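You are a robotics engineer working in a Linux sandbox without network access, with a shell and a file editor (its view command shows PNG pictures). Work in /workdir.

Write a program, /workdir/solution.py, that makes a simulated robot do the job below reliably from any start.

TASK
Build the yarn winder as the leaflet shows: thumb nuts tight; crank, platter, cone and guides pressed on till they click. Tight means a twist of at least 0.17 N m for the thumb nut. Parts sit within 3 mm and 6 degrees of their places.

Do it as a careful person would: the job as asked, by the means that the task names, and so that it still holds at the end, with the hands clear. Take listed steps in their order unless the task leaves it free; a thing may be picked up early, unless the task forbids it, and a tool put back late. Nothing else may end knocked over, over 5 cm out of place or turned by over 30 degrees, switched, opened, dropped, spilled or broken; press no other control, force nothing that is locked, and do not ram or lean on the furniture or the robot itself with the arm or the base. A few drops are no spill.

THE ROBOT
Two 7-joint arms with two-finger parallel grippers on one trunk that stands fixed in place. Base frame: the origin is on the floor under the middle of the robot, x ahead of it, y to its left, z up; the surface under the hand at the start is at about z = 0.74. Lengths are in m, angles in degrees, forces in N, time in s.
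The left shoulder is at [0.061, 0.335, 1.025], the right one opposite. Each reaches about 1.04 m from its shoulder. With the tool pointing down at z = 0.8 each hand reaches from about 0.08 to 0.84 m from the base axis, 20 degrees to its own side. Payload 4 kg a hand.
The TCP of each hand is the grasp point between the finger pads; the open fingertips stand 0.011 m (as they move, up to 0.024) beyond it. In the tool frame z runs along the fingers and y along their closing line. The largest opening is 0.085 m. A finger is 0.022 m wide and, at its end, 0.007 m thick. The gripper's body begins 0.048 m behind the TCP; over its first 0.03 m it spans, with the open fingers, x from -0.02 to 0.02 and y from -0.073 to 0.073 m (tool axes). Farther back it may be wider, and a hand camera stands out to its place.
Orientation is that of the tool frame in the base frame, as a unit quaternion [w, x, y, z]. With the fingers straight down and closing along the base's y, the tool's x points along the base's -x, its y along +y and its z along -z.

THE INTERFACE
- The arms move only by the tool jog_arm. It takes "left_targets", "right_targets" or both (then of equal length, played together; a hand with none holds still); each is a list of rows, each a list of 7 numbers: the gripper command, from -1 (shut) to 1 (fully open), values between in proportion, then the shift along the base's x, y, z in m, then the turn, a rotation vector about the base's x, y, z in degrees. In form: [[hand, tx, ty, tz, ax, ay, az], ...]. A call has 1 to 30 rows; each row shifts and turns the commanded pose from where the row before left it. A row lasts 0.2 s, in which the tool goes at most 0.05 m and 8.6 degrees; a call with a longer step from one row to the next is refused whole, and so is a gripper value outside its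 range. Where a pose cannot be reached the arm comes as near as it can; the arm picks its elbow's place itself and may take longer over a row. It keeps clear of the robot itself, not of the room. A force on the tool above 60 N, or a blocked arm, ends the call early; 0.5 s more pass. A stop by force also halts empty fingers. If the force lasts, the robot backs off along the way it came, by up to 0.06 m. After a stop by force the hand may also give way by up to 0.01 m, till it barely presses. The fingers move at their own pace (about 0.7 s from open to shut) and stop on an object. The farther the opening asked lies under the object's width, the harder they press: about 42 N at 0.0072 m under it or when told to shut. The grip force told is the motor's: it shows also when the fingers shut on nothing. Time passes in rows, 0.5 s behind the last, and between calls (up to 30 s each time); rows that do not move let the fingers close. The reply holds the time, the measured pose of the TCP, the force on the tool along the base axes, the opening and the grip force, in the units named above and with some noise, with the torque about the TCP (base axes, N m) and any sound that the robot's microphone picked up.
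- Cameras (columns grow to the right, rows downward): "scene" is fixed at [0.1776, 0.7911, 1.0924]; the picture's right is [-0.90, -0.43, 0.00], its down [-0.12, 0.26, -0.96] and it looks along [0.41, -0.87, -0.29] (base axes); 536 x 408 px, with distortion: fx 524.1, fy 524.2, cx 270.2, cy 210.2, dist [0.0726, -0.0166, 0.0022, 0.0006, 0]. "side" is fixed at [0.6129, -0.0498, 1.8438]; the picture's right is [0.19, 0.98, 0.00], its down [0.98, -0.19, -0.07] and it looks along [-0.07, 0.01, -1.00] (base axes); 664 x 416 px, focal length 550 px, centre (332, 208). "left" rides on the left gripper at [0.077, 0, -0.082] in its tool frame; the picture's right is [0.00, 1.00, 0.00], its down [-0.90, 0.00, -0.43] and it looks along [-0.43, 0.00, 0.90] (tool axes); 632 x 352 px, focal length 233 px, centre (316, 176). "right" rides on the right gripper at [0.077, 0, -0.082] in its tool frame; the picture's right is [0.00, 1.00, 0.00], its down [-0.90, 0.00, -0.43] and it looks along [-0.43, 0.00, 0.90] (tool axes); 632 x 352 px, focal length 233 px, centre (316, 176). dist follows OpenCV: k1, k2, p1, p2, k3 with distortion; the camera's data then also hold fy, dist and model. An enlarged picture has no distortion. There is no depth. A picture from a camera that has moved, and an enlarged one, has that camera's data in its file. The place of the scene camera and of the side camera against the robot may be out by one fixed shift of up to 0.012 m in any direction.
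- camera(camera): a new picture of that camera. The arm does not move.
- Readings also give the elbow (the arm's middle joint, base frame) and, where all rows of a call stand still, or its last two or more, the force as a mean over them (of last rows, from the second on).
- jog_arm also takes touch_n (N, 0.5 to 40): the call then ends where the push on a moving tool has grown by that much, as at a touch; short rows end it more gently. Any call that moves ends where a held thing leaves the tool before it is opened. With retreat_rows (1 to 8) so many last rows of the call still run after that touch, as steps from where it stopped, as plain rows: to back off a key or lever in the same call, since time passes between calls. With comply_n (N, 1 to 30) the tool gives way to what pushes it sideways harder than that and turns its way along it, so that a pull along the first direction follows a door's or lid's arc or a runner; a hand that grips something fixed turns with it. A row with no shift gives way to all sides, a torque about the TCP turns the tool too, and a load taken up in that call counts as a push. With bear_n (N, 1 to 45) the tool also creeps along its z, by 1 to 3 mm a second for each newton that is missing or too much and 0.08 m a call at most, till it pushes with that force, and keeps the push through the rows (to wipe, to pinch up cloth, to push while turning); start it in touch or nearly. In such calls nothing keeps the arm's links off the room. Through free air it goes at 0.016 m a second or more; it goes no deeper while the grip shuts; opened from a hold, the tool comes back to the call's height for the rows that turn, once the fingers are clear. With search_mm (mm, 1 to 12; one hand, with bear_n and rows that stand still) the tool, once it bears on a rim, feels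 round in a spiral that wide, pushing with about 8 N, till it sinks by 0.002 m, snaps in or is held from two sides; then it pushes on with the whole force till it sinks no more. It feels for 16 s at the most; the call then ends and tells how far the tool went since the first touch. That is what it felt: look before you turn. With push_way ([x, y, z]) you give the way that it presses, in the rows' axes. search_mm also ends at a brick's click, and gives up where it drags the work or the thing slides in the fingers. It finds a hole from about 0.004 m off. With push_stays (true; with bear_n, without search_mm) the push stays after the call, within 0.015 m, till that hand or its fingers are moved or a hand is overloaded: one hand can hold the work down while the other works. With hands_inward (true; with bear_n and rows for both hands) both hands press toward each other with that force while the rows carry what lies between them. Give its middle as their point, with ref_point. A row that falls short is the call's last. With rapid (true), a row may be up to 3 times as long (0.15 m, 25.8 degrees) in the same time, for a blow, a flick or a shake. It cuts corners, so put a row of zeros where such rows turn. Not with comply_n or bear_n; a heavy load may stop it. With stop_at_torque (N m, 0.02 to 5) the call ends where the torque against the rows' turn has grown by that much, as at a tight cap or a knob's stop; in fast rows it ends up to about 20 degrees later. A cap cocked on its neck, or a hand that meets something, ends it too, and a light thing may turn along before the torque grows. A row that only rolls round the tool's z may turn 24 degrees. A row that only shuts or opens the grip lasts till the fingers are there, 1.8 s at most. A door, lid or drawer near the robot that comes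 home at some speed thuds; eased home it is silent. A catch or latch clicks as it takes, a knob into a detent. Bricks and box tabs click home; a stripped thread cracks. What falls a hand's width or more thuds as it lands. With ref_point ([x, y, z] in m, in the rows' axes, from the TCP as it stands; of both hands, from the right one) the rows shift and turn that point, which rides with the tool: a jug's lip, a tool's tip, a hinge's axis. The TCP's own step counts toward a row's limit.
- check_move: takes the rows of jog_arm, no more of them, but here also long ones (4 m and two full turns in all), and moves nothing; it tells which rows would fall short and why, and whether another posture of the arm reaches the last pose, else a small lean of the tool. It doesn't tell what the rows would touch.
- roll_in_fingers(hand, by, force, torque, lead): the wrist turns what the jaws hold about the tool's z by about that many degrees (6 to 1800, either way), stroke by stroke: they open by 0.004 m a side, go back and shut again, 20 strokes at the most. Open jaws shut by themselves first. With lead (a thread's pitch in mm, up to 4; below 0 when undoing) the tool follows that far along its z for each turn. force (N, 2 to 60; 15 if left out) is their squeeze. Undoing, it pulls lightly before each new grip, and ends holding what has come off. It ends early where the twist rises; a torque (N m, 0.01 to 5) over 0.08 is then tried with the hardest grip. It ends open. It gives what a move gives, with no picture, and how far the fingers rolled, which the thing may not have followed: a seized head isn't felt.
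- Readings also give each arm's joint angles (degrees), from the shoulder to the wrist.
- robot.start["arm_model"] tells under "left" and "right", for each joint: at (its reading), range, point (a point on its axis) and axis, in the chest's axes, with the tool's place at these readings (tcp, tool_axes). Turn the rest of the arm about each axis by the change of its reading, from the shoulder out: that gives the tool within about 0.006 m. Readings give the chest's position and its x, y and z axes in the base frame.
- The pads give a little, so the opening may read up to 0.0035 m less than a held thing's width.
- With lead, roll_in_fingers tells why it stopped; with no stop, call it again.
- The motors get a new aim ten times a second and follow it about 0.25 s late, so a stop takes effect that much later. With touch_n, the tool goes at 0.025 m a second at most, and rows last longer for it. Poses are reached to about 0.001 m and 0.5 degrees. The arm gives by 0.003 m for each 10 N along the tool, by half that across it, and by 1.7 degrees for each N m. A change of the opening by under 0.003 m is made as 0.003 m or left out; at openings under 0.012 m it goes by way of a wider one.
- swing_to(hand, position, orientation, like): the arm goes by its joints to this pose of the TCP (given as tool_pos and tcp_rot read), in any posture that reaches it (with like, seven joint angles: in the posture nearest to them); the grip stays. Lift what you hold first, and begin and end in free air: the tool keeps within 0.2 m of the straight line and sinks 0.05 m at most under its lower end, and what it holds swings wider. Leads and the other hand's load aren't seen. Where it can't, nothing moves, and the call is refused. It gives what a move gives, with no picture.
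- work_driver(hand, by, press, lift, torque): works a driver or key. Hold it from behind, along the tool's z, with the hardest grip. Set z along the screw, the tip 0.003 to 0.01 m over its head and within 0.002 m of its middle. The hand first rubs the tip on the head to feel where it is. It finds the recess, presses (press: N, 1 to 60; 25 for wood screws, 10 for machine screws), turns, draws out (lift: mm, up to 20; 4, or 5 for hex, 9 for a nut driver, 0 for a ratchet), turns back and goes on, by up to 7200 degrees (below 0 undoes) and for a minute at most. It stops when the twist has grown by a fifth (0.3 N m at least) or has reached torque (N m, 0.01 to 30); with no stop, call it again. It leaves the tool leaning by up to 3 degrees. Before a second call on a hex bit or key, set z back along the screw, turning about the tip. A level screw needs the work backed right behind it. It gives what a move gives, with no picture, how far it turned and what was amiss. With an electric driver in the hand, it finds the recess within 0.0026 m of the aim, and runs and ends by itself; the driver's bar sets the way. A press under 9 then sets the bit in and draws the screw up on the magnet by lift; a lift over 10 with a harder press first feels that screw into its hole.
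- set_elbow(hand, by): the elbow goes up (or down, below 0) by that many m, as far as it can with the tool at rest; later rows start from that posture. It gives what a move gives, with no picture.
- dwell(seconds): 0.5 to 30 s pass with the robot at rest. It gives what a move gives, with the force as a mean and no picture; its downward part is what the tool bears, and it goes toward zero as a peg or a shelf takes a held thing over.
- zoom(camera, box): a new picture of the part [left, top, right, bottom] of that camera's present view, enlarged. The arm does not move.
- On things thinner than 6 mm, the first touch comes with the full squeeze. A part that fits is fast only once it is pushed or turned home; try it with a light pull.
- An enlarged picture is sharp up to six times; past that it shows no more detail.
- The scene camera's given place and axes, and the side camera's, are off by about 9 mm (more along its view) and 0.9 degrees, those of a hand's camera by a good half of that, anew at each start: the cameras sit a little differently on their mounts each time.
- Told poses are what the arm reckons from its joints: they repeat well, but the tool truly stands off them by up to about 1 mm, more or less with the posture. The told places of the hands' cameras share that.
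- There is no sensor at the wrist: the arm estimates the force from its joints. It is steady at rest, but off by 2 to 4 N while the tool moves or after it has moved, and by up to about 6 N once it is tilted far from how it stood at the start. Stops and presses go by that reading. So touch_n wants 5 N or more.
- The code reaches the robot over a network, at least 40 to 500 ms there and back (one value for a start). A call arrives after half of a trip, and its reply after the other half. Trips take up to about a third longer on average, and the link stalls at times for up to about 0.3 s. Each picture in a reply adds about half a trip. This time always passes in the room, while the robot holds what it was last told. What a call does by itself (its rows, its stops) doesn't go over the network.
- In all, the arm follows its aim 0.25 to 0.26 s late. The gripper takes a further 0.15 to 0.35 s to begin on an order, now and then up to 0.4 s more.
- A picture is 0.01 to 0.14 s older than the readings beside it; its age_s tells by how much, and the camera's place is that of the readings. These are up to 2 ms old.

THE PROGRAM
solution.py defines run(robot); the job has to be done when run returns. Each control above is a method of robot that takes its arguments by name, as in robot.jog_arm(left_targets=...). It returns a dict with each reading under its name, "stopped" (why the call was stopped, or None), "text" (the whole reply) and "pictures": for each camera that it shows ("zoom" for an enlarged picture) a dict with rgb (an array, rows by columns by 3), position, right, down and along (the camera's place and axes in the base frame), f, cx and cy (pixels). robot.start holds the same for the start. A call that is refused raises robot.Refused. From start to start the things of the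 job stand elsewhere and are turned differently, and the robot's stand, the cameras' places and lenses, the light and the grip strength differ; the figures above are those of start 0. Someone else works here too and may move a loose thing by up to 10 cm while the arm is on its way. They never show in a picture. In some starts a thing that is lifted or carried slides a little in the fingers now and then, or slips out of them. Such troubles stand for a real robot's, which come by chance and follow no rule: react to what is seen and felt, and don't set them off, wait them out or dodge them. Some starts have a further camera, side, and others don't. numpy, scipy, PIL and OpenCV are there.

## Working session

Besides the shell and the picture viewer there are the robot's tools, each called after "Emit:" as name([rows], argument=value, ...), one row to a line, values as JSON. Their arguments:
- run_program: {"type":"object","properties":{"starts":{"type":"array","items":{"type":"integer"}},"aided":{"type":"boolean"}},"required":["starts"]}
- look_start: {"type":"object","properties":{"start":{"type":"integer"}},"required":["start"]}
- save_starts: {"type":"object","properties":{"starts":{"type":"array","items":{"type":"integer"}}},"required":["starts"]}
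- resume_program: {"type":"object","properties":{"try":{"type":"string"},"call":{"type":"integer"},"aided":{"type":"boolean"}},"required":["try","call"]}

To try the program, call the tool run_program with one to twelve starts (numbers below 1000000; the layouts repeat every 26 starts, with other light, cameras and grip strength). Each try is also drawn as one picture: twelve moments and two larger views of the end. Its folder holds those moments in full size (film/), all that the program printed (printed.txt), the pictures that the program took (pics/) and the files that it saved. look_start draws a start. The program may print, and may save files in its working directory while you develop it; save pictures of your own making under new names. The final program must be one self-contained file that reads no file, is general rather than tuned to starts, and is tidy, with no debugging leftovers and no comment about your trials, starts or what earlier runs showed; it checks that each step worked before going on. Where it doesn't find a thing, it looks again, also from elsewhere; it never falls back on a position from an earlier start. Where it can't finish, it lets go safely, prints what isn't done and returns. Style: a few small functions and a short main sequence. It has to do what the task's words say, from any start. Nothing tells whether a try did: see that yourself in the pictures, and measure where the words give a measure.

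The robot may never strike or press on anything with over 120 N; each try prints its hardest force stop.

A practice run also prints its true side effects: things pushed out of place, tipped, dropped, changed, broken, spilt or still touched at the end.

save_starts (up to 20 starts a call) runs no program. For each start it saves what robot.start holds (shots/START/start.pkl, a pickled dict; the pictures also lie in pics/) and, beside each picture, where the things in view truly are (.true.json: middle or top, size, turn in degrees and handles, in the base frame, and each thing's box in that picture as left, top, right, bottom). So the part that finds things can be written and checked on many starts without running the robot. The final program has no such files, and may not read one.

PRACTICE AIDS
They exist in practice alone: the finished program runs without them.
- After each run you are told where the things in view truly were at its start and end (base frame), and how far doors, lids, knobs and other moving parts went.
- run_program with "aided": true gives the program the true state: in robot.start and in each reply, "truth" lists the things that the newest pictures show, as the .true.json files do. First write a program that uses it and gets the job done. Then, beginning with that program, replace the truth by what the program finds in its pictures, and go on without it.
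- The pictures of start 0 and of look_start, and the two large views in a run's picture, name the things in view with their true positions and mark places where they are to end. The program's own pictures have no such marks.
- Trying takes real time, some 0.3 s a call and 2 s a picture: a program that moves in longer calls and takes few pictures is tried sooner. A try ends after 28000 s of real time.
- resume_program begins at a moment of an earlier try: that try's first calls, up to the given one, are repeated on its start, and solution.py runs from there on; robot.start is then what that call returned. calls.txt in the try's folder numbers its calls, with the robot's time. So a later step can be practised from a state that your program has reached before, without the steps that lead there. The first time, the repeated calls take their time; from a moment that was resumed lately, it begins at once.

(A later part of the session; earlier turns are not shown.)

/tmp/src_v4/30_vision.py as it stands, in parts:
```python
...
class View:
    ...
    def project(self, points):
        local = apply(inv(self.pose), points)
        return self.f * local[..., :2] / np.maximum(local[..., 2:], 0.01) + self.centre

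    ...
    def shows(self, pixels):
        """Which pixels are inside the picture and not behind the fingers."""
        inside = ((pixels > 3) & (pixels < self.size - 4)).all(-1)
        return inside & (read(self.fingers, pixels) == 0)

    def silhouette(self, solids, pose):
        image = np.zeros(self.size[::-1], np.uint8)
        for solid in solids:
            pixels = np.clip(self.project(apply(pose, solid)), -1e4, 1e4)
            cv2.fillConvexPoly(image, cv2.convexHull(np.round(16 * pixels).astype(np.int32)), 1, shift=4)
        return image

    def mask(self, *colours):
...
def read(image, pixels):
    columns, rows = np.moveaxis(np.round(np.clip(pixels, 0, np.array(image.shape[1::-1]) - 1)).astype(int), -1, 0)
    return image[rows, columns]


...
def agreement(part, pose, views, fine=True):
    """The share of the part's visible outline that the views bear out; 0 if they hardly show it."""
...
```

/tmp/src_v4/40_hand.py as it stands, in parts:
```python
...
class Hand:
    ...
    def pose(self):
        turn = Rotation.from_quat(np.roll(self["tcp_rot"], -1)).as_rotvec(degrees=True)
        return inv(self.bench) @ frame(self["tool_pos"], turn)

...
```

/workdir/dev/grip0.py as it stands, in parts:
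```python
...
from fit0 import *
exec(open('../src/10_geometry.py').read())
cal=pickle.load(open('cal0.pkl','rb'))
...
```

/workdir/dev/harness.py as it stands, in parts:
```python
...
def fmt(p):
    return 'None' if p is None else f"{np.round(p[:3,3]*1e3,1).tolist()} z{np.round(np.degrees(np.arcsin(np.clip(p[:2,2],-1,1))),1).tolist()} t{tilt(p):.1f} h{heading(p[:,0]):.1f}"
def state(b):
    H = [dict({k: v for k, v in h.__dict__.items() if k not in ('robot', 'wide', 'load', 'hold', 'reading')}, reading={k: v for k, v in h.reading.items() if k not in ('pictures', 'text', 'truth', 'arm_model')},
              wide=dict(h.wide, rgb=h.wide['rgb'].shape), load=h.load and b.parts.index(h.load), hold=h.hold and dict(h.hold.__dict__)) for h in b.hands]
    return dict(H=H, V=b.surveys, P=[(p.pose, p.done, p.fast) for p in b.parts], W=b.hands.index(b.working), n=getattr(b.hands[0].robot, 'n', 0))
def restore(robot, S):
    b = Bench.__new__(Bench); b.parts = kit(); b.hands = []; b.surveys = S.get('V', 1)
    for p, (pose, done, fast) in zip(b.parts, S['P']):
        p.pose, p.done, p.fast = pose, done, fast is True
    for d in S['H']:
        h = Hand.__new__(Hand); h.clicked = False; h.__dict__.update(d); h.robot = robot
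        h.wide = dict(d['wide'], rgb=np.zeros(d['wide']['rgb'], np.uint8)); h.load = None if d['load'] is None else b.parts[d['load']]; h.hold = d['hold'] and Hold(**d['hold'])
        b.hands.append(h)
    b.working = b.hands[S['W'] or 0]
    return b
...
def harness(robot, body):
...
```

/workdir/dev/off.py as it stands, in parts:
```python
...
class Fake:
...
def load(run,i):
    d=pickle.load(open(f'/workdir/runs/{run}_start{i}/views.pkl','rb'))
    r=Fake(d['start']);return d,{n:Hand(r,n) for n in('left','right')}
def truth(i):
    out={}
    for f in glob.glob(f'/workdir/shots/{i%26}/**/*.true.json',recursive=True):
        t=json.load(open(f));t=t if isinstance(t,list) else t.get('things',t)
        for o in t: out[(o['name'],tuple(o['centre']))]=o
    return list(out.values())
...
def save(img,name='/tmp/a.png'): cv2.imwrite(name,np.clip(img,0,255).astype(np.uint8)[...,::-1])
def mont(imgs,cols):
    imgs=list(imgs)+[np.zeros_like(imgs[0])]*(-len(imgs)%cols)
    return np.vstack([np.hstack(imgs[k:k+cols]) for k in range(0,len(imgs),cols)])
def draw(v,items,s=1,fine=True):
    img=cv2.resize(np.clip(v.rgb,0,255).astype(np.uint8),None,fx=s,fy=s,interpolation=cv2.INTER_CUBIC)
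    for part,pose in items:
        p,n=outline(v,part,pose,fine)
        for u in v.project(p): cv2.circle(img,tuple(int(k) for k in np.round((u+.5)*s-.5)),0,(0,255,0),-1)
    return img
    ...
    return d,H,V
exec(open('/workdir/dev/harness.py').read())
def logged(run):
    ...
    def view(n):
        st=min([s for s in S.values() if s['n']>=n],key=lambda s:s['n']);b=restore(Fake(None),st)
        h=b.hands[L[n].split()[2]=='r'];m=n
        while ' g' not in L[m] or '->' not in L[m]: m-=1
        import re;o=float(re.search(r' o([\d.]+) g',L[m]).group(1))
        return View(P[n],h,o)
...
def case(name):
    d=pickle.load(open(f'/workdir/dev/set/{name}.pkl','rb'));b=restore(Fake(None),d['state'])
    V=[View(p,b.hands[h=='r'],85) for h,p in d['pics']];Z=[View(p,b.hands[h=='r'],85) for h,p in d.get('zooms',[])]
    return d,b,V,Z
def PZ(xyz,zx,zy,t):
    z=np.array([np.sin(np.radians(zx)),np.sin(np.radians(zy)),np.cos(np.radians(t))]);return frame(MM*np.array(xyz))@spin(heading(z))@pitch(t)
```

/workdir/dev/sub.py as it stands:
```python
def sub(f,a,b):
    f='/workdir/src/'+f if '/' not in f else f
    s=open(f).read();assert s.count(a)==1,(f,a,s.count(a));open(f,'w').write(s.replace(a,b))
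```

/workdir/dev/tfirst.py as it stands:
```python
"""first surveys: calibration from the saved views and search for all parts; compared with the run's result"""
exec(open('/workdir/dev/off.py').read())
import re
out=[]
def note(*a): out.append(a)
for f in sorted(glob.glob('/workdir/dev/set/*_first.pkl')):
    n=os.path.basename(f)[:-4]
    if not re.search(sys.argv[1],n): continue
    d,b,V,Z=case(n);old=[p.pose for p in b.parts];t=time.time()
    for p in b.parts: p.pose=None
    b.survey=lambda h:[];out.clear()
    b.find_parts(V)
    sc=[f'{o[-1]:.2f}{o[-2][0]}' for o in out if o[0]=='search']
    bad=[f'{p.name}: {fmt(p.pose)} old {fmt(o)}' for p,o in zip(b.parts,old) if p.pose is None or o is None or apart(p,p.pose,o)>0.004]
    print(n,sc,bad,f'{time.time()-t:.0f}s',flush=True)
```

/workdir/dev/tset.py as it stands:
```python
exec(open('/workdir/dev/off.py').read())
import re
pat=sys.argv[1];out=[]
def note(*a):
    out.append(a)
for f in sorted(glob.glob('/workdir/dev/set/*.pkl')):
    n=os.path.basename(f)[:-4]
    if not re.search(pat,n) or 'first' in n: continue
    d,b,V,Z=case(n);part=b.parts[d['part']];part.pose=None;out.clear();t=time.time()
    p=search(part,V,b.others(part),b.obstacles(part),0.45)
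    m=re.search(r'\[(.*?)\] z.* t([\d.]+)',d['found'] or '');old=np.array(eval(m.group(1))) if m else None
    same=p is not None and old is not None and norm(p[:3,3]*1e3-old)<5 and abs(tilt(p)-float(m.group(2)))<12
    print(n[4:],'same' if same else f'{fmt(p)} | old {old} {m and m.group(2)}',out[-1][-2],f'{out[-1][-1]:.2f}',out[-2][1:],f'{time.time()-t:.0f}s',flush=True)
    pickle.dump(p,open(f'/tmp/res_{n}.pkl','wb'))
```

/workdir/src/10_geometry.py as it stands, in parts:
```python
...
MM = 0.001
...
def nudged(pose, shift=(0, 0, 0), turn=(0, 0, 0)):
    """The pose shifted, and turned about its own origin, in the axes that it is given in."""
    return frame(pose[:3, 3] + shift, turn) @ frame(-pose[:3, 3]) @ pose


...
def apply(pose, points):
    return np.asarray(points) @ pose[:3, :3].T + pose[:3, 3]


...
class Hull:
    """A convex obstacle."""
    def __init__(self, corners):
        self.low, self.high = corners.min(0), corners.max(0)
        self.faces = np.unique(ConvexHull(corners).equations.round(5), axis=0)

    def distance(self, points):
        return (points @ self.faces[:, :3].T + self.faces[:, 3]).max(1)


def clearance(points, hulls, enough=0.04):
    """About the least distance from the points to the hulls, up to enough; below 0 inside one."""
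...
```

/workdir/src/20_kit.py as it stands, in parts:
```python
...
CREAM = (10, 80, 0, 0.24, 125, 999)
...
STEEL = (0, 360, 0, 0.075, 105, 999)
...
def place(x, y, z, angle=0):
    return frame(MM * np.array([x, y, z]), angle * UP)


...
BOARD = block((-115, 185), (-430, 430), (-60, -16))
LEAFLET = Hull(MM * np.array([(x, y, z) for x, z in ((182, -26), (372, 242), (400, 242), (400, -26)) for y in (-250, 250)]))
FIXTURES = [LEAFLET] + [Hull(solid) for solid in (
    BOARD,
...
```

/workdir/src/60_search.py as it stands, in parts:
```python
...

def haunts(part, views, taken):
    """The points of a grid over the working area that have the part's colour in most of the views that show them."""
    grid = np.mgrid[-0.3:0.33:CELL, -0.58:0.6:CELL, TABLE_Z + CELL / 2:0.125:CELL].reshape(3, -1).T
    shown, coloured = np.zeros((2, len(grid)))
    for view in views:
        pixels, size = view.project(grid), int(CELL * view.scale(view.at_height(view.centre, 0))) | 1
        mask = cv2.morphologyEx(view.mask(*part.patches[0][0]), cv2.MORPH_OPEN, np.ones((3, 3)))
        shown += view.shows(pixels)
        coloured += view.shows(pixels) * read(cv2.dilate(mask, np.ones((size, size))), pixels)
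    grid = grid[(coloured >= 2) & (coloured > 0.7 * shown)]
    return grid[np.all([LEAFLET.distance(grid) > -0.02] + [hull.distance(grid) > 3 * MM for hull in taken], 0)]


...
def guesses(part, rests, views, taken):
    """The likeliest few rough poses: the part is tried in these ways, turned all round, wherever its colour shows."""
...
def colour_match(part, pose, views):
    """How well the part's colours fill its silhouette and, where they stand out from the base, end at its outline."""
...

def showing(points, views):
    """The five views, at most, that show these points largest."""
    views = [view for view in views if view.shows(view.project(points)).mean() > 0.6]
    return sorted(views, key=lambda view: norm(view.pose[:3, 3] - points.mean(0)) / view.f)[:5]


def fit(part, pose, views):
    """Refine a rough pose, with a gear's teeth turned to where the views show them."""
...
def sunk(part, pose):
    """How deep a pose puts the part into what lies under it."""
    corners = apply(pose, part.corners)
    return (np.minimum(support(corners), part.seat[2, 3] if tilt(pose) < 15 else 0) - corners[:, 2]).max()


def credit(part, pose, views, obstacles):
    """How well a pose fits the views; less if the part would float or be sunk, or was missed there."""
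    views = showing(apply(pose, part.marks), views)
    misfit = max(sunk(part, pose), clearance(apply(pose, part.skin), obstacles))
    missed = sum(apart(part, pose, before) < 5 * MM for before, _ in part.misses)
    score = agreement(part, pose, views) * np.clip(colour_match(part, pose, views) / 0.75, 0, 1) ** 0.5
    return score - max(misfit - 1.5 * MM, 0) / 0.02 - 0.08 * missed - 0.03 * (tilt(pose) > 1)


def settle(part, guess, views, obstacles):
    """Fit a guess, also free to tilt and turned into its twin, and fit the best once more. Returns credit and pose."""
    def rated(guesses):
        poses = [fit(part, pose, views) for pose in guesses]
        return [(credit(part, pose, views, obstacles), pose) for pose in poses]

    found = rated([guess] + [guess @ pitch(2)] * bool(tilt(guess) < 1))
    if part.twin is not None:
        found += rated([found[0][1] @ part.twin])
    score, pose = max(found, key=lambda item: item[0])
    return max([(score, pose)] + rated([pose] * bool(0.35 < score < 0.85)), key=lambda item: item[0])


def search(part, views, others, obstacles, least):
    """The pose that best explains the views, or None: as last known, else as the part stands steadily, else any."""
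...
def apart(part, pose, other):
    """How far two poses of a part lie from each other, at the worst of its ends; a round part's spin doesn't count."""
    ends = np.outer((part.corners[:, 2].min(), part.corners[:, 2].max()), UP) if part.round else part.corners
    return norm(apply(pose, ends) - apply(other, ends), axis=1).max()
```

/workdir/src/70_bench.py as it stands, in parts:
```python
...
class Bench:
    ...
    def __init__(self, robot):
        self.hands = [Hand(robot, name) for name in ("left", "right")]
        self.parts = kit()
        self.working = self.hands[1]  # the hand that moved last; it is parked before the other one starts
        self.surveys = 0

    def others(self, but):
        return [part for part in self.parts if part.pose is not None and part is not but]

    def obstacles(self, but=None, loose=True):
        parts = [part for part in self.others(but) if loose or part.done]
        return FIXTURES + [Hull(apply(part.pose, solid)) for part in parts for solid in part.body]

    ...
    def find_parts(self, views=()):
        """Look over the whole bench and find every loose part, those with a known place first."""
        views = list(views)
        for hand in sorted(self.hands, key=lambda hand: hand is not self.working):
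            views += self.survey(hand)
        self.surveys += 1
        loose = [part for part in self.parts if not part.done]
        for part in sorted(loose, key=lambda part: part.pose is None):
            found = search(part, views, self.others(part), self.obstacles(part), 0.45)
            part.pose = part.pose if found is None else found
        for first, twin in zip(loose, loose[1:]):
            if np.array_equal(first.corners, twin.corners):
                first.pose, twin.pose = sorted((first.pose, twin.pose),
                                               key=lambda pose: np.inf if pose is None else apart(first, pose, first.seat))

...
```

View /tmp/a.png

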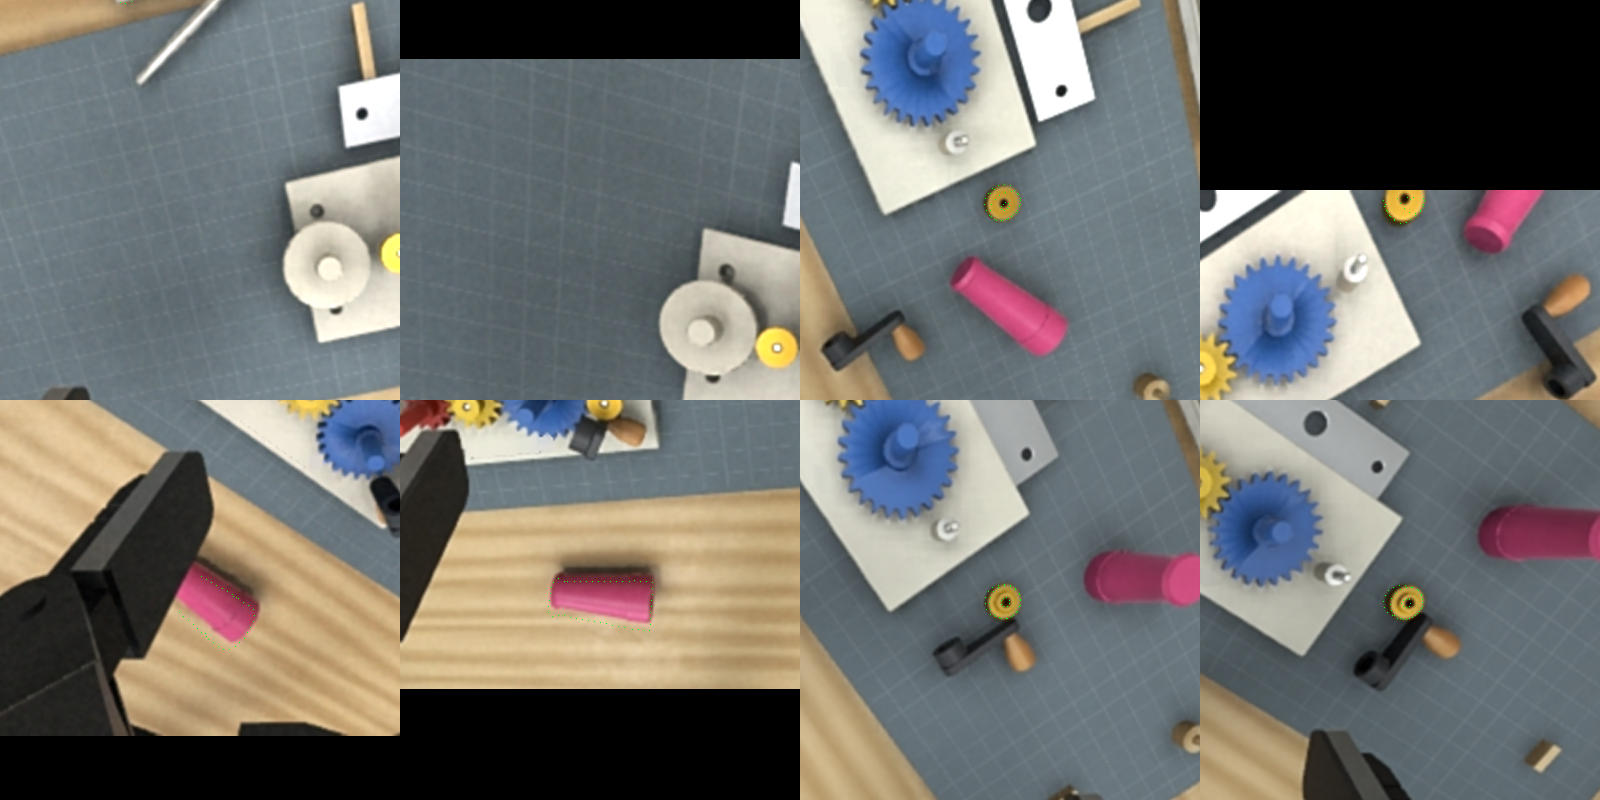

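```bash
cd /workdir; export OMP_NUM_THREADS=1; cat > /tmp/ed.py <<'EOF'
exec(open('/workdir/dev/sub.py').read())
sub('10_geometry.py','self.low, self.high = corners.min(0), corners.max(0)','self.corners, self.low, self.high = corners, corners.min(0), corners.max(0)')
sub('60_search.py','''        shown += view.shows(pixels)
        coloured += view.shows(pixels) * read(cv2.dilate(mask, np.ones((size, size))), pixels)
''','''        clear = view.shows(pixels) & (read(view.silhouette([LEAFLET.corners] * part.pale, np.eye(4)), pixels) == 0)
        shown += clear
        coloured += clear * read(cv2.dilate(mask, np.ones((size, size))), pixels)
''')
EOF
python3 /tmp/ed.py; cat > /tmp/t1.py <<'EOF'
exec(open('/workdir/dev/off.py').read())
def note(*a): pass
for n,p in (('019_start19_right-thumb-nut1',place(24.2,-167.3,-16.2)),('019_start19_winding-cone1',PZ([-210.8,-111,-8.4],11.2,78.6,91.8)),('019_start19_far-yarn-guide1',pickle.load(open('/tmp/oldres/res_019_start19_far-yarn-guide1.pkl','rb')))):
    d,b,V,Z=case(n);part=b.parts[d['part']]
    taken=[Hull(apply(o.pose,s)) for o in b.others(part) for s in o.body]
    sp=haunts(part,V,taken);c=apply(p,part.marks.mean(0))
    print(n,part.name,fmt(p),'spots',len(sp),'near',(norm(sp-c,axis=1)<0.01).sum())
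    G=guesses(part,part.stands,V,taken)
    for g in [p]+[g for g in G if norm(apply(g,part.marks.mean(0))-c)<0.04][:5]:
        s,q=settle(part,g,V,b.obstacles(part));vs=showing(apply(q,part.marks),V)
        print('  ',fmt(g),'->',f'{s:.2f}',fmt(q),np.round([agreement(part,q,[v]) for v in vs],2),f'{colour_match(part,q,vs):.2f}')
EOF
python3 /tmp/t1.py; cat /tmp/first.txt | tail -n +5
```

```text
019_start19_right-thumb-nut1 right thumb nut [24.2, -167.3, -16.2] z[0.0, 0.0] t0.0 h0.0 spots 341 near 6
   [24.2, -167.3, -16.2] z[0.0, 0.0] t0.0 h0.0 -> 0.96 [23.4, -167.0, -15.0] z[-0.0, -0.0] t0.0 h7.7 [1.   1.   0.98 0.98 0.91] 0.73
   [29.9, -171.9, -24.1] z[0.0, 0.0] t0.0 h0.0 -> 0.96 [23.6, -167.0, -15.1] z[-0.0, -0.0] t0.0 h12.3 [1.   1.   0.98 0.98 0.91] 0.73
   [11.9, -162.3, 1.1] z[60.0, -30.0] t90.0 h-30.0 -> 0.60 [30.9, -173.5, -4.9] z[-42.2, 45.6] t78.7 h-75.4 [0.59 0.72 0.42 0.71] 0.65
   [14.5, -153.8, 7.1] z[30.0, -60.0] t90.0 h-60.0 -> 0.62 [27.8, -175.0, -2.9] z[-24.2, 64.9] t83.9 h-108.8 [0.63 0.7  0.58 0.76] 0.71
   [24.1, -152.9, 1.1] z[-0.0, -90.0] t90.0 h-90.0 -> 0.65 [25.4, -175.6, -3.3] z[-13.3, 74.1] t81.4 h-114.3 [0.63 0.74 0.67 0.75] 0.72
   [30.1, -163.7, 7.1] z[-60.0, 30.0] t90.0 h150.0 -> 0.60 [18.7, -160.9, -2.4] z[36.6, -50.8] t102.1 h12.0 [0.71 0.55 0.78 0.37 0.69] 0.74
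019_start19_winding-cone1 winding cone [-210.8, -111.0, -8.4] z[11.2, 78.7] t91.8 h-101.2 spots 3456 near 19
   [-210.8, -111.0, -8.4] z[11.2, 78.7] t91.8 h-101.2 -> 0.89 [-212.8, -110.2, -8.3] z[9.3, 80.7] t89.9 h168.4 [0.99 0.97 0.99] 0.66
   [-208.3, -22.0, -3.5] z[-2.3, -86.9] t92.0 h87.7 -> 0.43 [-208.1, -21.8, -0.8] z[-2.5, -87.0] t91.7 h159.9 [0.66 0.8 ] 0.62
   [-215.1, -105.7, -3.5] z[6.9, 82.8] t92.0 h-96.9 -> 0.67 [-219.9, -110.0, -5.9] z[11.2, 78.6] t87.9 h95.1 [0.74 0.73 0.78] 0.64
   [-189.1, -30.7, -9.5] z[-20.8, -69.1] t92.0 h69.2 -> 0.61 [-194.8, -25.2, -11.8] z[-14.2, -74.9] t84.7 h-40.2 [0.81 0.82 0.9 ] 0.67
   [-207.6, -16.9, -9.5] z[-11.5, -78.3] t92.0 h78.5 -> 0.08 [-213.3, -17.0, -17.0] z[-9.4, -80.5] t91.7 h50.2 [0.8  0.65] 0.45
   [-207.6, -105.1, -9.5] z[-11.5, 78.3] t92.0 h-78.5 -> 0.63 [-211.6, -111.2, -9.5] z[1.6, 87.3] t87.9 h103.3 [0.76 0.77 0.79] 0.64
019_start19_far-yarn-guide1 far yarn guide [146.8, 224.4, -13.9] z[28.7, -61.3] t88.0 h2.5 spots 13308 near 0
   [146.8, 224.4, -13.9] z[28.7, -61.3] t88.0 h2.5 -> 0.58 [146.8, 224.7, -12.9] z[28.6, -61.4] t88.5 h1.6 [0.84 0.87 0.9 ] 0.37
019_start17_first ['0.85a', '0.86s', '0.92a', '1.00s', '0.99s', '0.93s', '0.76s', '0.87s', '0.96s', '0.88s', '0.82s'] ['near yarn guide: [94.4, -374.9, -16.2] z[-0.0, -0.0] t0.0 h4.7 old None'] 313s
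```

```bash
cd /workdir; export OMP_NUM_THREADS=1; cat > /tmp/t3.py <<'EOF'
exec(open('/workdir/dev/off.py').read())
def note(*a): print(*[fmt(x) if isinstance(x,np.ndarray) else x for x in a])
for i in range(0,26,2):
    try:
        T=truth(i);B=np.array([o for o in T if o['name']=='winder base'][0]['centre']);L=[o for o in T if 'leaflet' in o['name']][0]
        print(i,np.round((np.array(L['centre'])-B)*1e3),L.get('size'),L.get('turn'))
    except Exception as e: pass
d,b,V,Z=case('019_start19_right-thumb-nut1');part=b.parts[d['part']];part.pose=None
search(part,V,b.others(part),b.obstacles(part),0.45)
d,b,V,Z=case('019_start19_far-yarn-guide1');ims=[]
for v in V[:8]:
    img=np.clip(v.rgb,0,255).astype(np.uint8).copy()
    cs,_=cv2.findContours(v.silhouette([LEAFLET.corners],np.eye(4)),cv2.RETR_LIST,cv2.CHAIN_APPROX_NONE);cv2.drawContours(img,cs,-1,(255,0,0));ims.append(img)
save(mont(ims[:4],2))
EOF
python3 /tmp/t3.py
```

```text
0 [292. -20.  94.] [0.42, 0.193, 0.265] None
10 [285.  30.  94.] [0.42, 0.193, 0.265] None
14 [283.  81.  94.] [0.42, 0.193, 0.265] None
20 [290.  12.  94.] [0.42, 0.193, 0.265] None
scan 341 5
scan 341 5
search right thumb nut [23.3, -161.9, -9.0] z[-1.9, -30.1] t30.2 h-50.2 any 0.7047502708435058
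```

View /tmp/a.png

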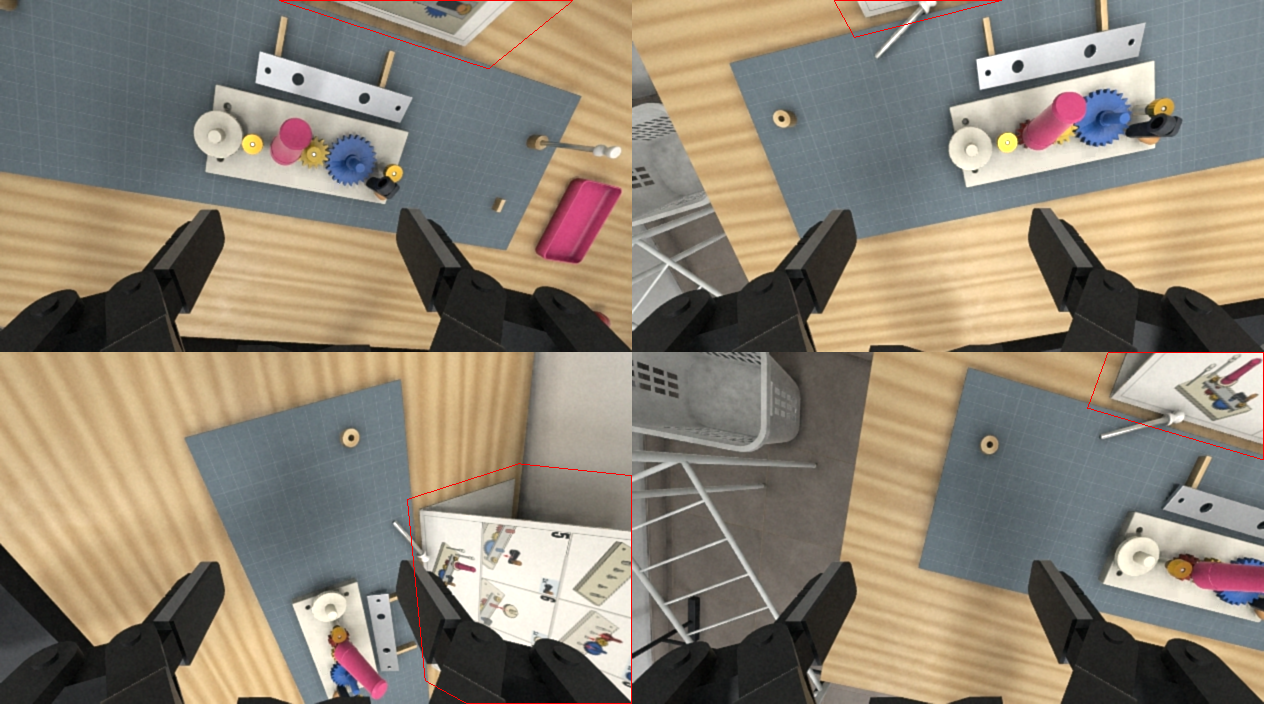

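```bash
cd /workdir; ls shots | tr '\n' ' '; ls runs/018_start0; cat > /tmp/t3.py <<'EOF'
exec(open('/workdir/dev/off.py').read())
for i in range(0,26):
    T=truth(i)
    B=[o for o in T if o['name']=='winder base']
    if not B: continue
    B=np.array(B[0]['centre']);L=[o for o in T if 'leaflet' in o['name']]
    r=lambda o:np.round((np.array(o['centre'])-B)[:2]*1e3).astype(int).tolist()
    print(i,np.round(B[:2],2),[r(o) for o in L],[(o['name'],r(o)) for o in T if r(o)[0]>140 and 'leaflet' not in o['name'] and 'cone' not in o['name']],[(o['name'],r(o)) for o in T if not any(k in o['name'] for k in('gear','nut','winder','cone','guide','crank','platter'))])
EOF
python3 /tmp/t3.py
```

```text
0 1 10 11 12 13 14 15 16 17 18 19 2 20 21 22 23 24 25 3 4 5 6 7 8 9 calls.txt
film
film.png
log.txt
pics
pics.pkl
printed.txt
solution.py
states.pkl
0 [ 0.59 -0.04] [[292, -20]] [('idler gear', [205, 304])] [('pink tray', [-30, -555])]
1 [ 0.59 -0.09] [] [] []
2 [0.59 0.11] [] [('thumb nut', [179, 289])] [('pink tray', [-30, -555])]
3 [0.59 0.06] [[284, 27]] [('idler gear', [167, 311])] [('pink tray', [-30, -555])]
4 [ 0.64 -0.04] [] [] [('pink tray', [-30, -555])]
5 [0.59 0.01] [[282, 0]] [] [('pink tray', [-30, -555])]
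6 [0.59 0.01] [] [('idler gear', [184, 329])] [('pink tray', [-30, -555])]
7 [0.64 0.01] [] [('idler gear', [203, 291])] [('pink tray', [-30, -555])]
8 [0.64 0.06] [] [] [('pink tray', [-30, -555])]
9 [0.64 0.11] [] [] [('pink tray', [-30, -555])]
10 [0.59 0.06] [[285, 30]] [('thumb nut', [146, -352])] [('pink tray', [-30, -555])]
11 [0.64 0.06] [] [] [('pink tray', [-30, -555])]
12 [ 0.59 -0.09] [] [] [('pink tray', [-30, -555])]
13 [ 0.59 -0.04] [[286, -2]] [('idler gear', [155, 361]), ('thumb nut', [151, -290])] [('pink tray', [-30, -555])]
14 [0.59 0.01] [[283, 81]] [('thumb nut', [162, -304])] []
15 [ 0.59 -0.04] [[291, -62]] [] []
16 [0.64 0.06] [] [('thumb nut', [163, -345])] [('pincushion', [-260, -760])]
17 [0.59 0.06] [] [('idler gear', [191, 313]), ('thumb nut', [180, -371])] [('pink tray', [-30, -555])]
18 [0.64 0.01] [] [] [('pink tray', [-30, -555])]
19 [0.59 0.06] [[296, 16]] [] []
20 [ 0.59 -0.04] [[290, 12]] [] [('pink tray', [-30, -555])]
22 [0.64 0.01] [] [('idler gear', [181, 425])] [('pink tray', [-30, -555])]
23 [ 0.59 -0.04] [] [('thumb nut', [172, -253])] [('pink tray', [-30, -555])]
24 [0.64 0.01] [] [('thumb nut', [148, -352])] []
25 [0.59 0.11] [] [('idler gear', [166, 333])] [('pink tray', [-30, -555])]
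```

```bash
cd /workdir; export OMP_NUM_THREADS=1; cat > /tmp/ed.py <<'EOF'
exec(open('/workdir/dev/sub.py').read())
sub('10_geometry.py','self.corners, self.low, self.high = corners, corners.min(0), corners.max(0)','self.low, self.high = corners.min(0), corners.max(0)')
sub('20_kit.py','''LEAFLET = Hull(MM * np.array([(x, y, z) for x, z in ((182, -26), (372, 242), (400, 242), (400, -26)) for y in (-250, 250)]))
FIXTURES = [LEAFLET] + [Hull(solid) for solid in (''','''LEAFLET = MM * np.array([(x, y, z) for x, z in ((184, -26), (372, 242), (400, 242), (400, -26)) for y in (-220, 220)])
PRINT = MM * np.array([(x, y, z) for x, z in ((228, 25), (385, 242)) for y in (-300, 300)])  # where its pictures may be
FIXTURES = [Hull(solid) for solid in (''')
sub('60_search.py','view.silhouette([LEAFLET.corners] * part.pale, np.eye(4))','view.silhouette([PRINT], np.eye(4))')
sub('60_search.py','''    return grid[np.all([LEAFLET.distance(grid) > -0.02] + [hull.distance(grid) > 3 * MM for hull in taken], 0)]
''','''    for hull in taken:
        grid = grid[hull.distance(grid) > 3 * MM]
    return grid
''')
sub('60_search.py','''def haunts(''','''def spot_leaflet(views):
    """The leaflet as an obstacle, placed sideways by the stretch where its lower margin is seen."""
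    line = MM * np.array([(212, y, -3) for y in range(-350, 351, 5)])
    votes = sum((read(view.mask(CREAM, STEEL), view.project(line)) - 0.4) * view.shows(view.project(line)) for view in views)
    middle = line[np.convolve(np.sign(votes), np.ones(85), "same").argmax()]
    return Hull(LEAFLET + middle * (0, 1, 0))


def haunts(''')
sub('70_bench.py','''        self.surveys = 0
''','''        self.leaflet = Hull(LEAFLET * (1, 1.4, 1))  # wider than it is, till it has been seen
        self.surveys = 0
''')
sub('70_bench.py','return FIXTURES + [Hull(apply','return FIXTURES + [self.leaflet] + [Hull(apply')
sub('70_bench.py','''        self.surveys += 1
''','''        if not self.surveys:
            self.leaflet = spot_leaflet(views)
        self.surveys += 1
''')
sub('/workdir/dev/harness.py',"b.surveys = S.get('V', 1)","b.surveys = S.get('V', 1); b.leaflet = Hull(LEAFLET + (0, S.get('L', 0), 0))")
sub('/workdir/dev/harness.py',"V=b.surveys,","V=b.surveys, L=(b.leaflet.low + b.leaflet.high)[1] / 2,")
EOF
python3 /tmp/ed.py; cat > /tmp/t3.py <<'EOF'
exec(open('/workdir/dev/off.py').read())
for f in sorted(glob.glob('/workdir/dev/set/*_first.pkl')):
    n=os.path.basename(f)[:-4];d,b,V,Z=case(n);h=spot_leaflet(V)
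    line = MM * np.array([(212, y, -3) for y in range(-350, 351, 10)])
    votes = sum((read(view.mask(CREAM, STEEL), view.project(line)) - 0.4) * view.shows(view.project(line)) for view in V)
    print(n,round((h.low+h.high)[1]*500),''.join('#' if v>0 else '.' if v<0 else ' ' for v in votes))
EOF
python3 /tmp/t3.py; cat /tmp/first.txt | tail -n +6
```

```text
015_start0_first -20 ............###......#######################.##########................
015_start10_first 20 ................####### ..####################..#############..........
015_start1_first -10 .............#######.#.#####.##############..#############.............
015_start2_first -10 .............###############################. ############.............
015_start4_first 20 ................#######..#####################..###########............
015_start5_first -10 .............##############################..#############.............
018_start0_first -20 ............####.....#######################.##########................
018_start1_first -10 .............#######.####### ##############..##### #######.............
018_start2_first -10 .............############################# #.#############.............
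018_start4_first 20 ................#######..#####################..###########............
019_start16_first -10 .............#############################...#############.............
019_start17_first -10 .............###############################.#############.............
019_start18_first 25 .................### # ...#######.##############.##########............
019_start19_first 15 ................##############################.###########.............
019_start20_first 10 ...............#############################.##############............
019_start21_first -15 .............#######..######################.###########...............
```

```bash
cd /workdir; export OMP_NUM_THREADS=1; pkill -f tfirst.py; cat > dev/tclose.py <<'EOF'
exec(open('/workdir/dev/off.py').read())
import re
out=[]
def note(*a): out.append(a)
for f in sorted(glob.glob('/workdir/dev/set/*.pkl')):
    n=os.path.basename(f)[:-4]
    if not re.search(sys.argv[1],n) or 'first' in n: continue
    d,b,V,Z=case(n);part=b.parts[d['part']];w=part.pose=pickle.load(open(f'/tmp/res_{n}.pkl','rb'))
    if w is None or len(Z)<2 or len(showing(apply(w,part.marks),Z))<2: continue
    if len(sys.argv)>2: w=part.pose=w@part.twin if part.twin is not None else nudged(w,(0.004,-0.004,0.003),(10,-10,10))
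    t=time.time();p=search(part,Z,b.others(part),b.obstacles(part),0.55)
    w=pickle.load(open(f'/tmp/res_{n}.pkl','rb'))
    print(n[9:],'ok' if p is not None and apart(part,p,w)<0.004 else f'{fmt(p)} | wide {fmt(w)}',out[-1][-2],f'{out[-1][-1]:.2f}',f'{time.time()-t:.0f}s',flush=True)
EOF
(timeout 560 python3 dev/tclose.py 'start(2|4|5|16|17|18)_' x > /tmp/c1.txt 2>&1 &); timeout 560 python3 dev/tclose.py 'start(19|20|21)_' x > /tmp/c2.txt 2>&1; sleep 60; cat /tmp/c1.txt /tmp/c2.txt | cut -c1-170
```

```text
2_small-gear0 None | wide [-39.6, 177.8, 6.6] z[-6.9, 68.6] t110.1 h-49.2 any 0.55 49s
2_small-gear1 None | wide [-132.2, 138.5, -4.2] z[53.8, 35.6] t95.6 h-125.8 any 0.55 48s
5_idler-gear2 None | wide [33.7, 164.7, -16.6] z[0.0, 0.0] t0.0 h0.8 any 0.55 34s
2_idler-gear1 ok hint 0.87 1s
16_crank1 ok stands 0.84 2s
16_gear-plate1 ok hint 0.97 0s
16_idler-gear1 ok hint 0.90 1s
16_large-gear1 ok hint 0.88 2s
16_left-thumb-nut1 ok hint 0.85 0s
16_right-thumb-nut1 ok hint 0.84 0s
16_small-gear1 ok hint 0.91 1s
16_winding-cone1 ok stands 0.87 2s
17_gear-plate1 ok hint 0.96 0s
17_idler-gear1 ok hint 0.86 2s
17_large-gear1 ok hint 0.87 2s
17_left-thumb-nut1 ok hint 0.85 0s
17_right-thumb-nut1 ok hint 0.84 0s
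17_small-gear1 ok hint 0.86 1s
17_winding-cone1 ok stands 0.84 2s
18_crank1 ok any 0.73 52s
18_crank2 [-24.8, -270.0, 4.9] z[-6.7, -30.3] t148.8 h-103.0 | wide [-25.6, -272.1, 11.9] z[-5.6, -24.5] t154.8 h-101.7 any 0.74 37s
18_gear-plate1 ok hint 1.00 0s
18_idler-gear1 ok hint 0.84 2s
19_gear-plate1 [94.1, -16.8, -9.6] z[-20.4, 0.5] t20.4 h-1.3 | wide [92.3, -16.3, -9.3] z[-13.1, 0.2] t13.1 h-1.2 hint 0.97 0s
19_idler-gear1 ok hint 0.82 2s
19_large-gear1 ok hint 0.76 2s
19_left-thumb-nut1 ok any 0.63 7s
19_left-thumb-nut2 ok hint 0.84 0s
19_right-thumb-nut1 None | wide [23.3, -161.9, -9.0] z[-1.9, -30.1] t30.2 h-50.2 any 0.55 7s
19_small-gear1 ok hint 0.94 1s
19_winding-cone1 [-210.8, -111.0, -8.3] z[7.1, 82.7] t91.8 h179.6 | wide [-219.9, -110.0, -5.9] z[11.2, 78.6] t87.9 h95.1 stands 0.78 2s
20_crank1 ok stands 0.83 2s
20_far-yarn-guide1 ok stands 0.82 2s
20_gear-plate1 ok hint 0.95 0s
20_idler-gear2 ok hint 0.82 2s
20_large-gear1 ok hint 0.91 2s
20_left-thumb-nut2 ok hint 0.83 0s
20_platter1 [-39.1, -285.4, -7.6] z[40.8, 5.0] t41.3 h-1.9 | wide [-17.9, -283.0, 18.8] z[-38.6, -6.4] t140.6 h58.4 any 0.74 9s
20_right-thumb-nut1 [14.7, -183.2, -3.0] z[1.2, -0.2] t178.8 h-174.4 | wide [15.0, -183.1, -17.9] z[0.0, -0.0] t0.0 h4.3 hint 0.81 0s
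20_right-thumb-nut3 ok hint 0.82 0s
20_right-thumb-nut4 ok hint 0.84 0s
20_small-gear1 ok hint 0.87 1s
20_winding-cone1 ok stands 0.92 2s
21_crank1 ok any 0.83 108s
21_gear-plate1 [82.7, -20.3, 2.0] z[0.8, 9.8] t9.8 h-0.1 | wide [84.6, -20.6, -1.4] z[-2.6, 7.3] t7.8 h1.4 hint 0.97 0s
21_idler-gear1 ok hint 0.79 3s
21_large-gear1 ok hint 0.90 2s
21_left-thumb-nut1 ok hint 0.80 0s
21_left-thumb-nut3 ok any 0.70 7s
21_right-thumb-nut1 ok any 0.68 9s
21_right-thumb-nut2 ok hint 0.89 0s
21_small-gear1 ok hint 0.83 1s
21_winding-cone1 ok stands 0.95 2s
```

```bash
cd /workdir; export OMP_NUM_THREADS=1; cat > /tmp/t3.py <<'EOF'
exec(open('/workdir/dev/off.py').read())
ims=[]
for n in ('015_start2_small-gear0','015_start5_idler-gear2','019_start20_platter1'):
    d,b,V,Z=case(n);part=b.parts[d['part']];w=pickle.load(open(f'/tmp/res_{n}.pkl','rb'))
    for g in (w,w@part.twin):
        q=fit(part,g,Z);print(n,fmt(q),np.round([credit(part,q,Z,b.obstacles(part)),agreement(part,q,Z),colour_match(part,q,Z),sunk(part,q)*1e3,clearance(apply(q,part.skin),b.obstacles(part))*1e3],2))
    q=fit(part,w,Z)
    for v in Z: ims.append(cv2.resize(draw(v,[(part,q)],1),(632,352)))
save(mont(ims,2))
EOF
python3 /tmp/t3.py
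```

```text
015_start2_small-gear0 [-40.1, 176.9, 5.9] z[-6.9, 70.2] t108.5 h-45.1 [0.46 0.6  0.49 0.43 0.06]
015_start2_small-gear0 [-41.3, 186.4, 2.7] z[6.8, -70.2] t71.5 h134.8 [ 0.28  0.56  0.23  0.51 -0.44]
015_start5_idler-gear2 [34.5, 165.3, -16.4] z[0.0, -0.1] t0.1 h1.5 [ 0.47  0.63  0.42  0.46 -0.46]
015_start5_idler-gear2 [34.5, 165.3, -6.5] z[0.2, 0.3] t179.7 h-178.6 [ -0.08   0.59   0.35  10.49 -10.49]
019_start20_platter1 [-17.9, -282.3, 16.7] z[-39.0, -5.3] t140.5 h58.2 [ 0.63  0.67  0.83  1.65 -1.65]
019_start20_platter1 [-39.1, -285.4, -7.6] z[40.8, 5.0] t41.3 h-122.8 [ 0.72  0.75  0.81  1.1  -1.05]
```

View /tmp/a.png

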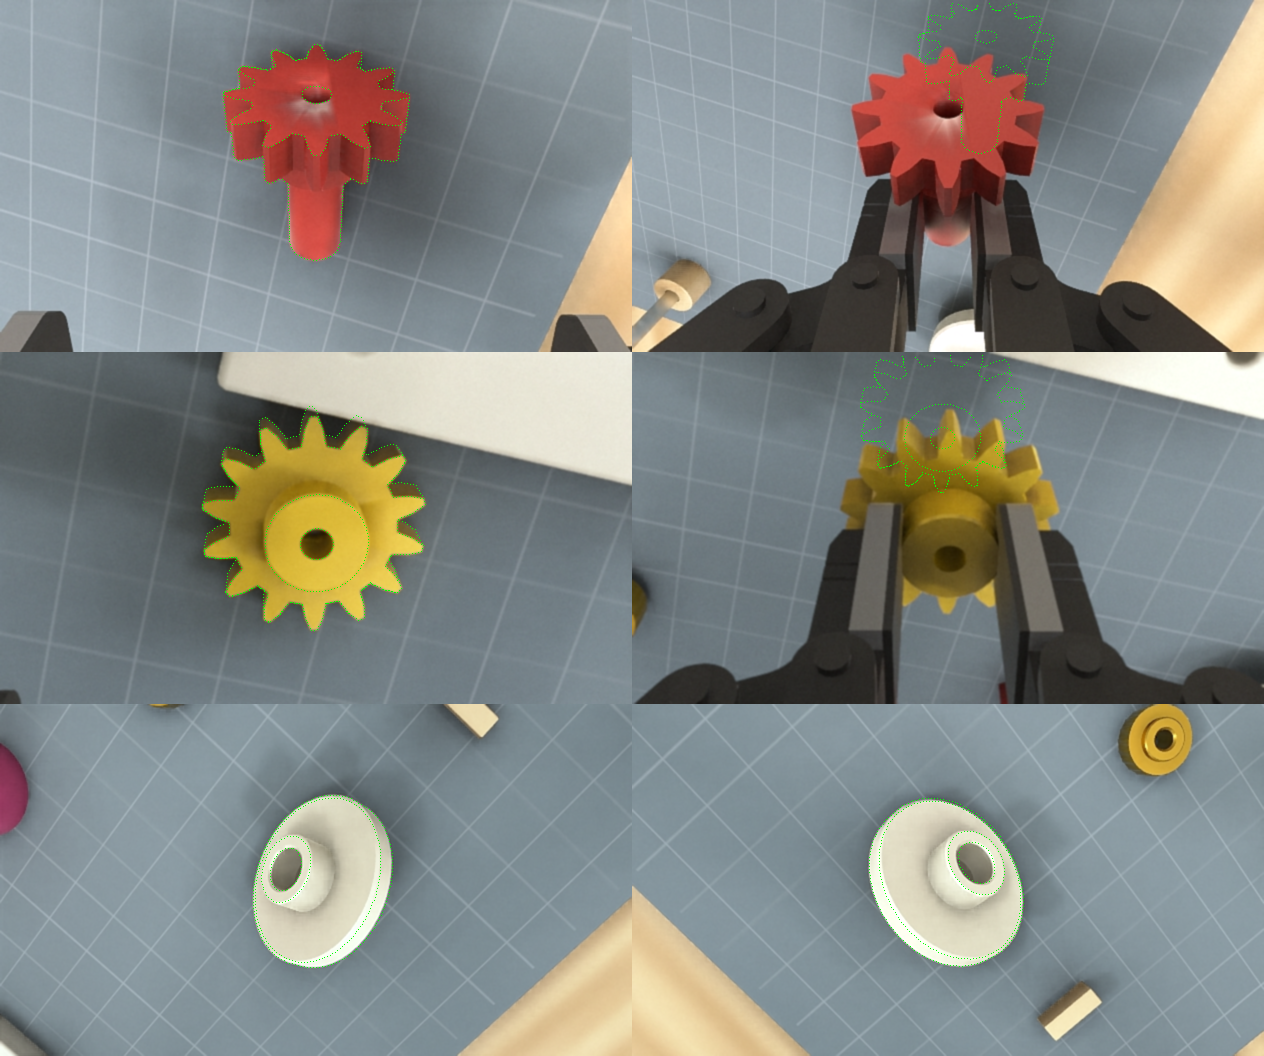

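```bash
cd /workdir; export OMP_NUM_THREADS=1; cat > /tmp/ed.py <<'EOF'
exec(open('/workdir/dev/sub.py').read())
sub('60_search.py','''def showing(''','''def hollowness(part, pose, views):
    """How much darker than their rims the holes are that would show at this pose, from 0 to 1."""
    scores = []
    for view in views:
        for hole in (part.top if apply(inv(pose), view.pose[:3, 3])[2] > part.middle[2] else part.bottom).holes:
            rings = (apply(pose, hole.mean(0) + size * (hole - hole.mean(0))) for size in (0.5, 1.35))
            inside, outside = (read(view.hsv[..., 2], view.project(ring)).mean() for ring in rings)
            scores.append(np.clip(4 * (1 - inside / (outside + 1)), 0, 1))
    return np.sum(scores) / max(len(scores), 1)


def showing(''')
sub('60_search.py','''    return score - max(misfit''','''    if part.twin is not None:
        score += 0.12 * (hollowness(part, pose, views) - hollowness(part, pose @ part.twin, views))
    return score - max(misfit''')
EOF
python3 /tmp/ed.py; python3 /tmp/t3.py | tail -2; (timeout 500 python3 dev/tclose.py 'start(16|17|18)_.*(nut|idler|platter|plate)' x > /tmp/c1.txt 2>&1 &); timeout 500 python3 dev/tclose.py 'start(19|20|21)_.*(nut|idler|platter|plate)' x > /tmp/c2.txt 2>&1; cat /tmp/c1.txt /tmp/c2.txt | cut -c1-130 | tr '\n' ';';  (python3 dev/tset.py 'start(16|17|18)_platter|start19_far'  > /tmp/c1.txt &) ; python3 dev/tset.py 'start(19|20|21)_platter|start(20|21)_far'; sleep 45; cat /tmp/c1.txt
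```

```text
019_start20_platter1 [-17.9, -282.3, 16.7] z[-39.0, -5.3] t140.5 h58.2 [ 0.75  0.67  0.83  1.65 -1.65]
019_start20_platter1 [-39.1, -285.4, -7.6] z[40.8, 5.0] t41.3 h-122.8 [ 0.6   0.75  0.81  1.1  -1.05]
16_gear-plate1 ok hint 1.03 0s;16_idler-gear1 ok hint 0.98 1s;16_left-thumb-nut1 ok hint 0.85 0s;16_right-thumb-nut1 ok hint 0.84 0s;17_gear-plate1 ok hint 1.02 0s;17_idler-gear1 ok hint 0.86 1s;17_left-thumb-nut1 ok hint 0.85 1s;17_right-thumb-nut1 ok hint 0.84 0s;18_gear-plate1 ok hint 1.06 0s;18_idler-gear1 ok hint 0.84 2s;18_left-thumb-nut1 ok any 0.73 9s;18_right-thumb-nut1 ok any 0.56 8s;19_gear-plate1 [94.1, -16.8, -9.6] z[-20.4, 0.5] t20.4 h-1.3 | wide [92.3, -16.3, -9.3] z[-13.1, 0.2] t13.1 h-1.2 hint 1.03 0s;19_idler-gear1 ok hint 0.82 2s;19_left-thumb-nut1 ok any 0.62 7s;19_left-thumb-nut2 ok hint 0.84 0s;19_right-thumb-nut1 None | wide [23.3, -161.9, -9.0] z[-1.9, -30.1] t30.2 h-50.2 any 0.55 8s;20_gear-plate1 ok hint 1.01 0s;20_idler-gear2 ok hint 0.82 2s;20_left-thumb-nut2 ok hint 0.83 0s;20_platter1 ok stands 0.75 2s;20_right-thumb-nut1 [14.7, -183.2, -3.0] z[1.2, -0.2] t178.8 h-174.4 | wide [15.0, -183.1, -17.9] z[0.0, -0.0] t0.0 h4.3 hint 0.81;20_right-thumb-nut3 ok hint 0.82 0s;20_right-thumb-nut4 ok hint 0.84 0s;21_gear-plate1 [82.7, -20.3, 2.0] z[0.8, 9.8] t9.8 h-0.1 | wide [84.6, -20.6, -1.4] z[-2.6, 7.3] t7.8 h1.4 hint 1.03 0s;21_idler-gear1 ok hint 0.79 2s;21_left-thumb-nut1 ok hint 0.80 0s;21_left-thumb-nut3 ok any 0.70 6s;21_right-thumb-nut1 ok any 0.68 8s;21_right-thumb-nut2 ok hint 0.89 0s;start19_platter1 [-0.7, 125.4, -0.6] z[-0.0, 0.0] t0.0 h20.8 | old None None stands 0.95 (19699, 21) 18s
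start20_far-yarn-guide1 same stands 0.86 (23053, 24) 16s
start20_platter1 [-17.9, -283.0, 18.8] z[-38.7, -6.5] t140.6 h51.9 | old [ -39.  -285.4   -7.6] 41.6 stands 0.94 (18431, 16) 13s
start21_far-yarn-guide1 [126.4, 166.2, -12.0] z[-34.1, -55.7] t86.8 h-166.2 | old [  95.  -375.8  -17.3] 0.0 stands 0.82 (30217, 26) 16s
start21_platter1 [17.4, 153.5, 22.5] z[0.8, 1.4] t178.3 h174.5 | old None None stands 0.98 (28392, 25) 16s
start16_platter1 [-1.5, 44.0, 48.7] z[-11.1, 30.8] t33.1 h-9.9 | old None None stands 0.79 (26777, 26) 17s
start17_platter1 [-61.3, 5.0, -2.0] z[-48.4, 0.4] t48.4 h21.3 | old None None stands 0.85 (26458, 33) 18s
start18_platter1 [-0.3, 37.4, 47.1] z[0.6, -25.3] t25.3 h53.9 | old None None stands 0.77 (15412, 14) 14s
```

```bash
cd /workdir; export OMP_NUM_THREADS=1; cat > /tmp/t3.py <<'EOF'
exec(open('/workdir/dev/off.py').read())
def note(*a): pass
ims=[]
for n in ('18_left-thumb-nut1','18_right-thumb-nut1','19_left-thumb-nut1','21_right-thumb-nut1'):
    n='019_start'+n
    d,b,V,Z=case(n);part=b.parts[d['part']];w=pickle.load(open(f'/tmp/res_{n}.pkl','rb'))
    q=settle(part,w,Z,b.obstacles(part))[1];print(n,fmt(q),np.round([credit(part,q,Z,b.obstacles(part)),agreement(part,q,Z),colour_match(part,q,Z),sunk(part,q)*1e3,clearance(apply(q,part.skin),b.obstacles(part))*1e3],2))
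    for v in Z:
        img=draw(v,[(part,q)],1);u=v.project(apply(q,part.middle)).astype(int)
        m=v.mask(*part.colours)[...,None]*np.array([255,255,255])
        for im in (img,m): ims.append(np.pad(im,((100,100),(100,100),(0,0)))[u[1]:u[1]+200,u[0]:u[0]+200])
save(mont(ims,8))
EOF
python3 /tmp/t3.py; cat /tmp/c1.txt | tail -1
```

```text
019_start18_left-thumb-nut1 [3.1, 100.7, 13.2] z[0.2, -0.4] t179.6 h173.8 [ 0.72  0.78  0.7   0.89 -0.89]
019_start18_right-thumb-nut1 [22.2, -206.2, -3.6] z[8.4, -81.6] t89.1 h6.9 [ 0.56  0.62  0.7  -0.25  0.25]
019_start19_left-thumb-nut1 [45.2, 168.2, -3.9] z[-27.2, -62.8] t89.7 h-26.3 [ 0.61  0.67  0.7   0.03 -0.03]
019_start21_right-thumb-nut1 [12.1, -201.0, -17.0] z[-0.0, 0.0] t0.0 h9.8 [ 0.66  0.85  0.45  0.97 -0.97]
start18_platter1 [-0.3, 37.4, 47.1] z[0.6, -25.3] t25.3 h53.9 | old None None stands 0.77 (15412, 14) 14s
```

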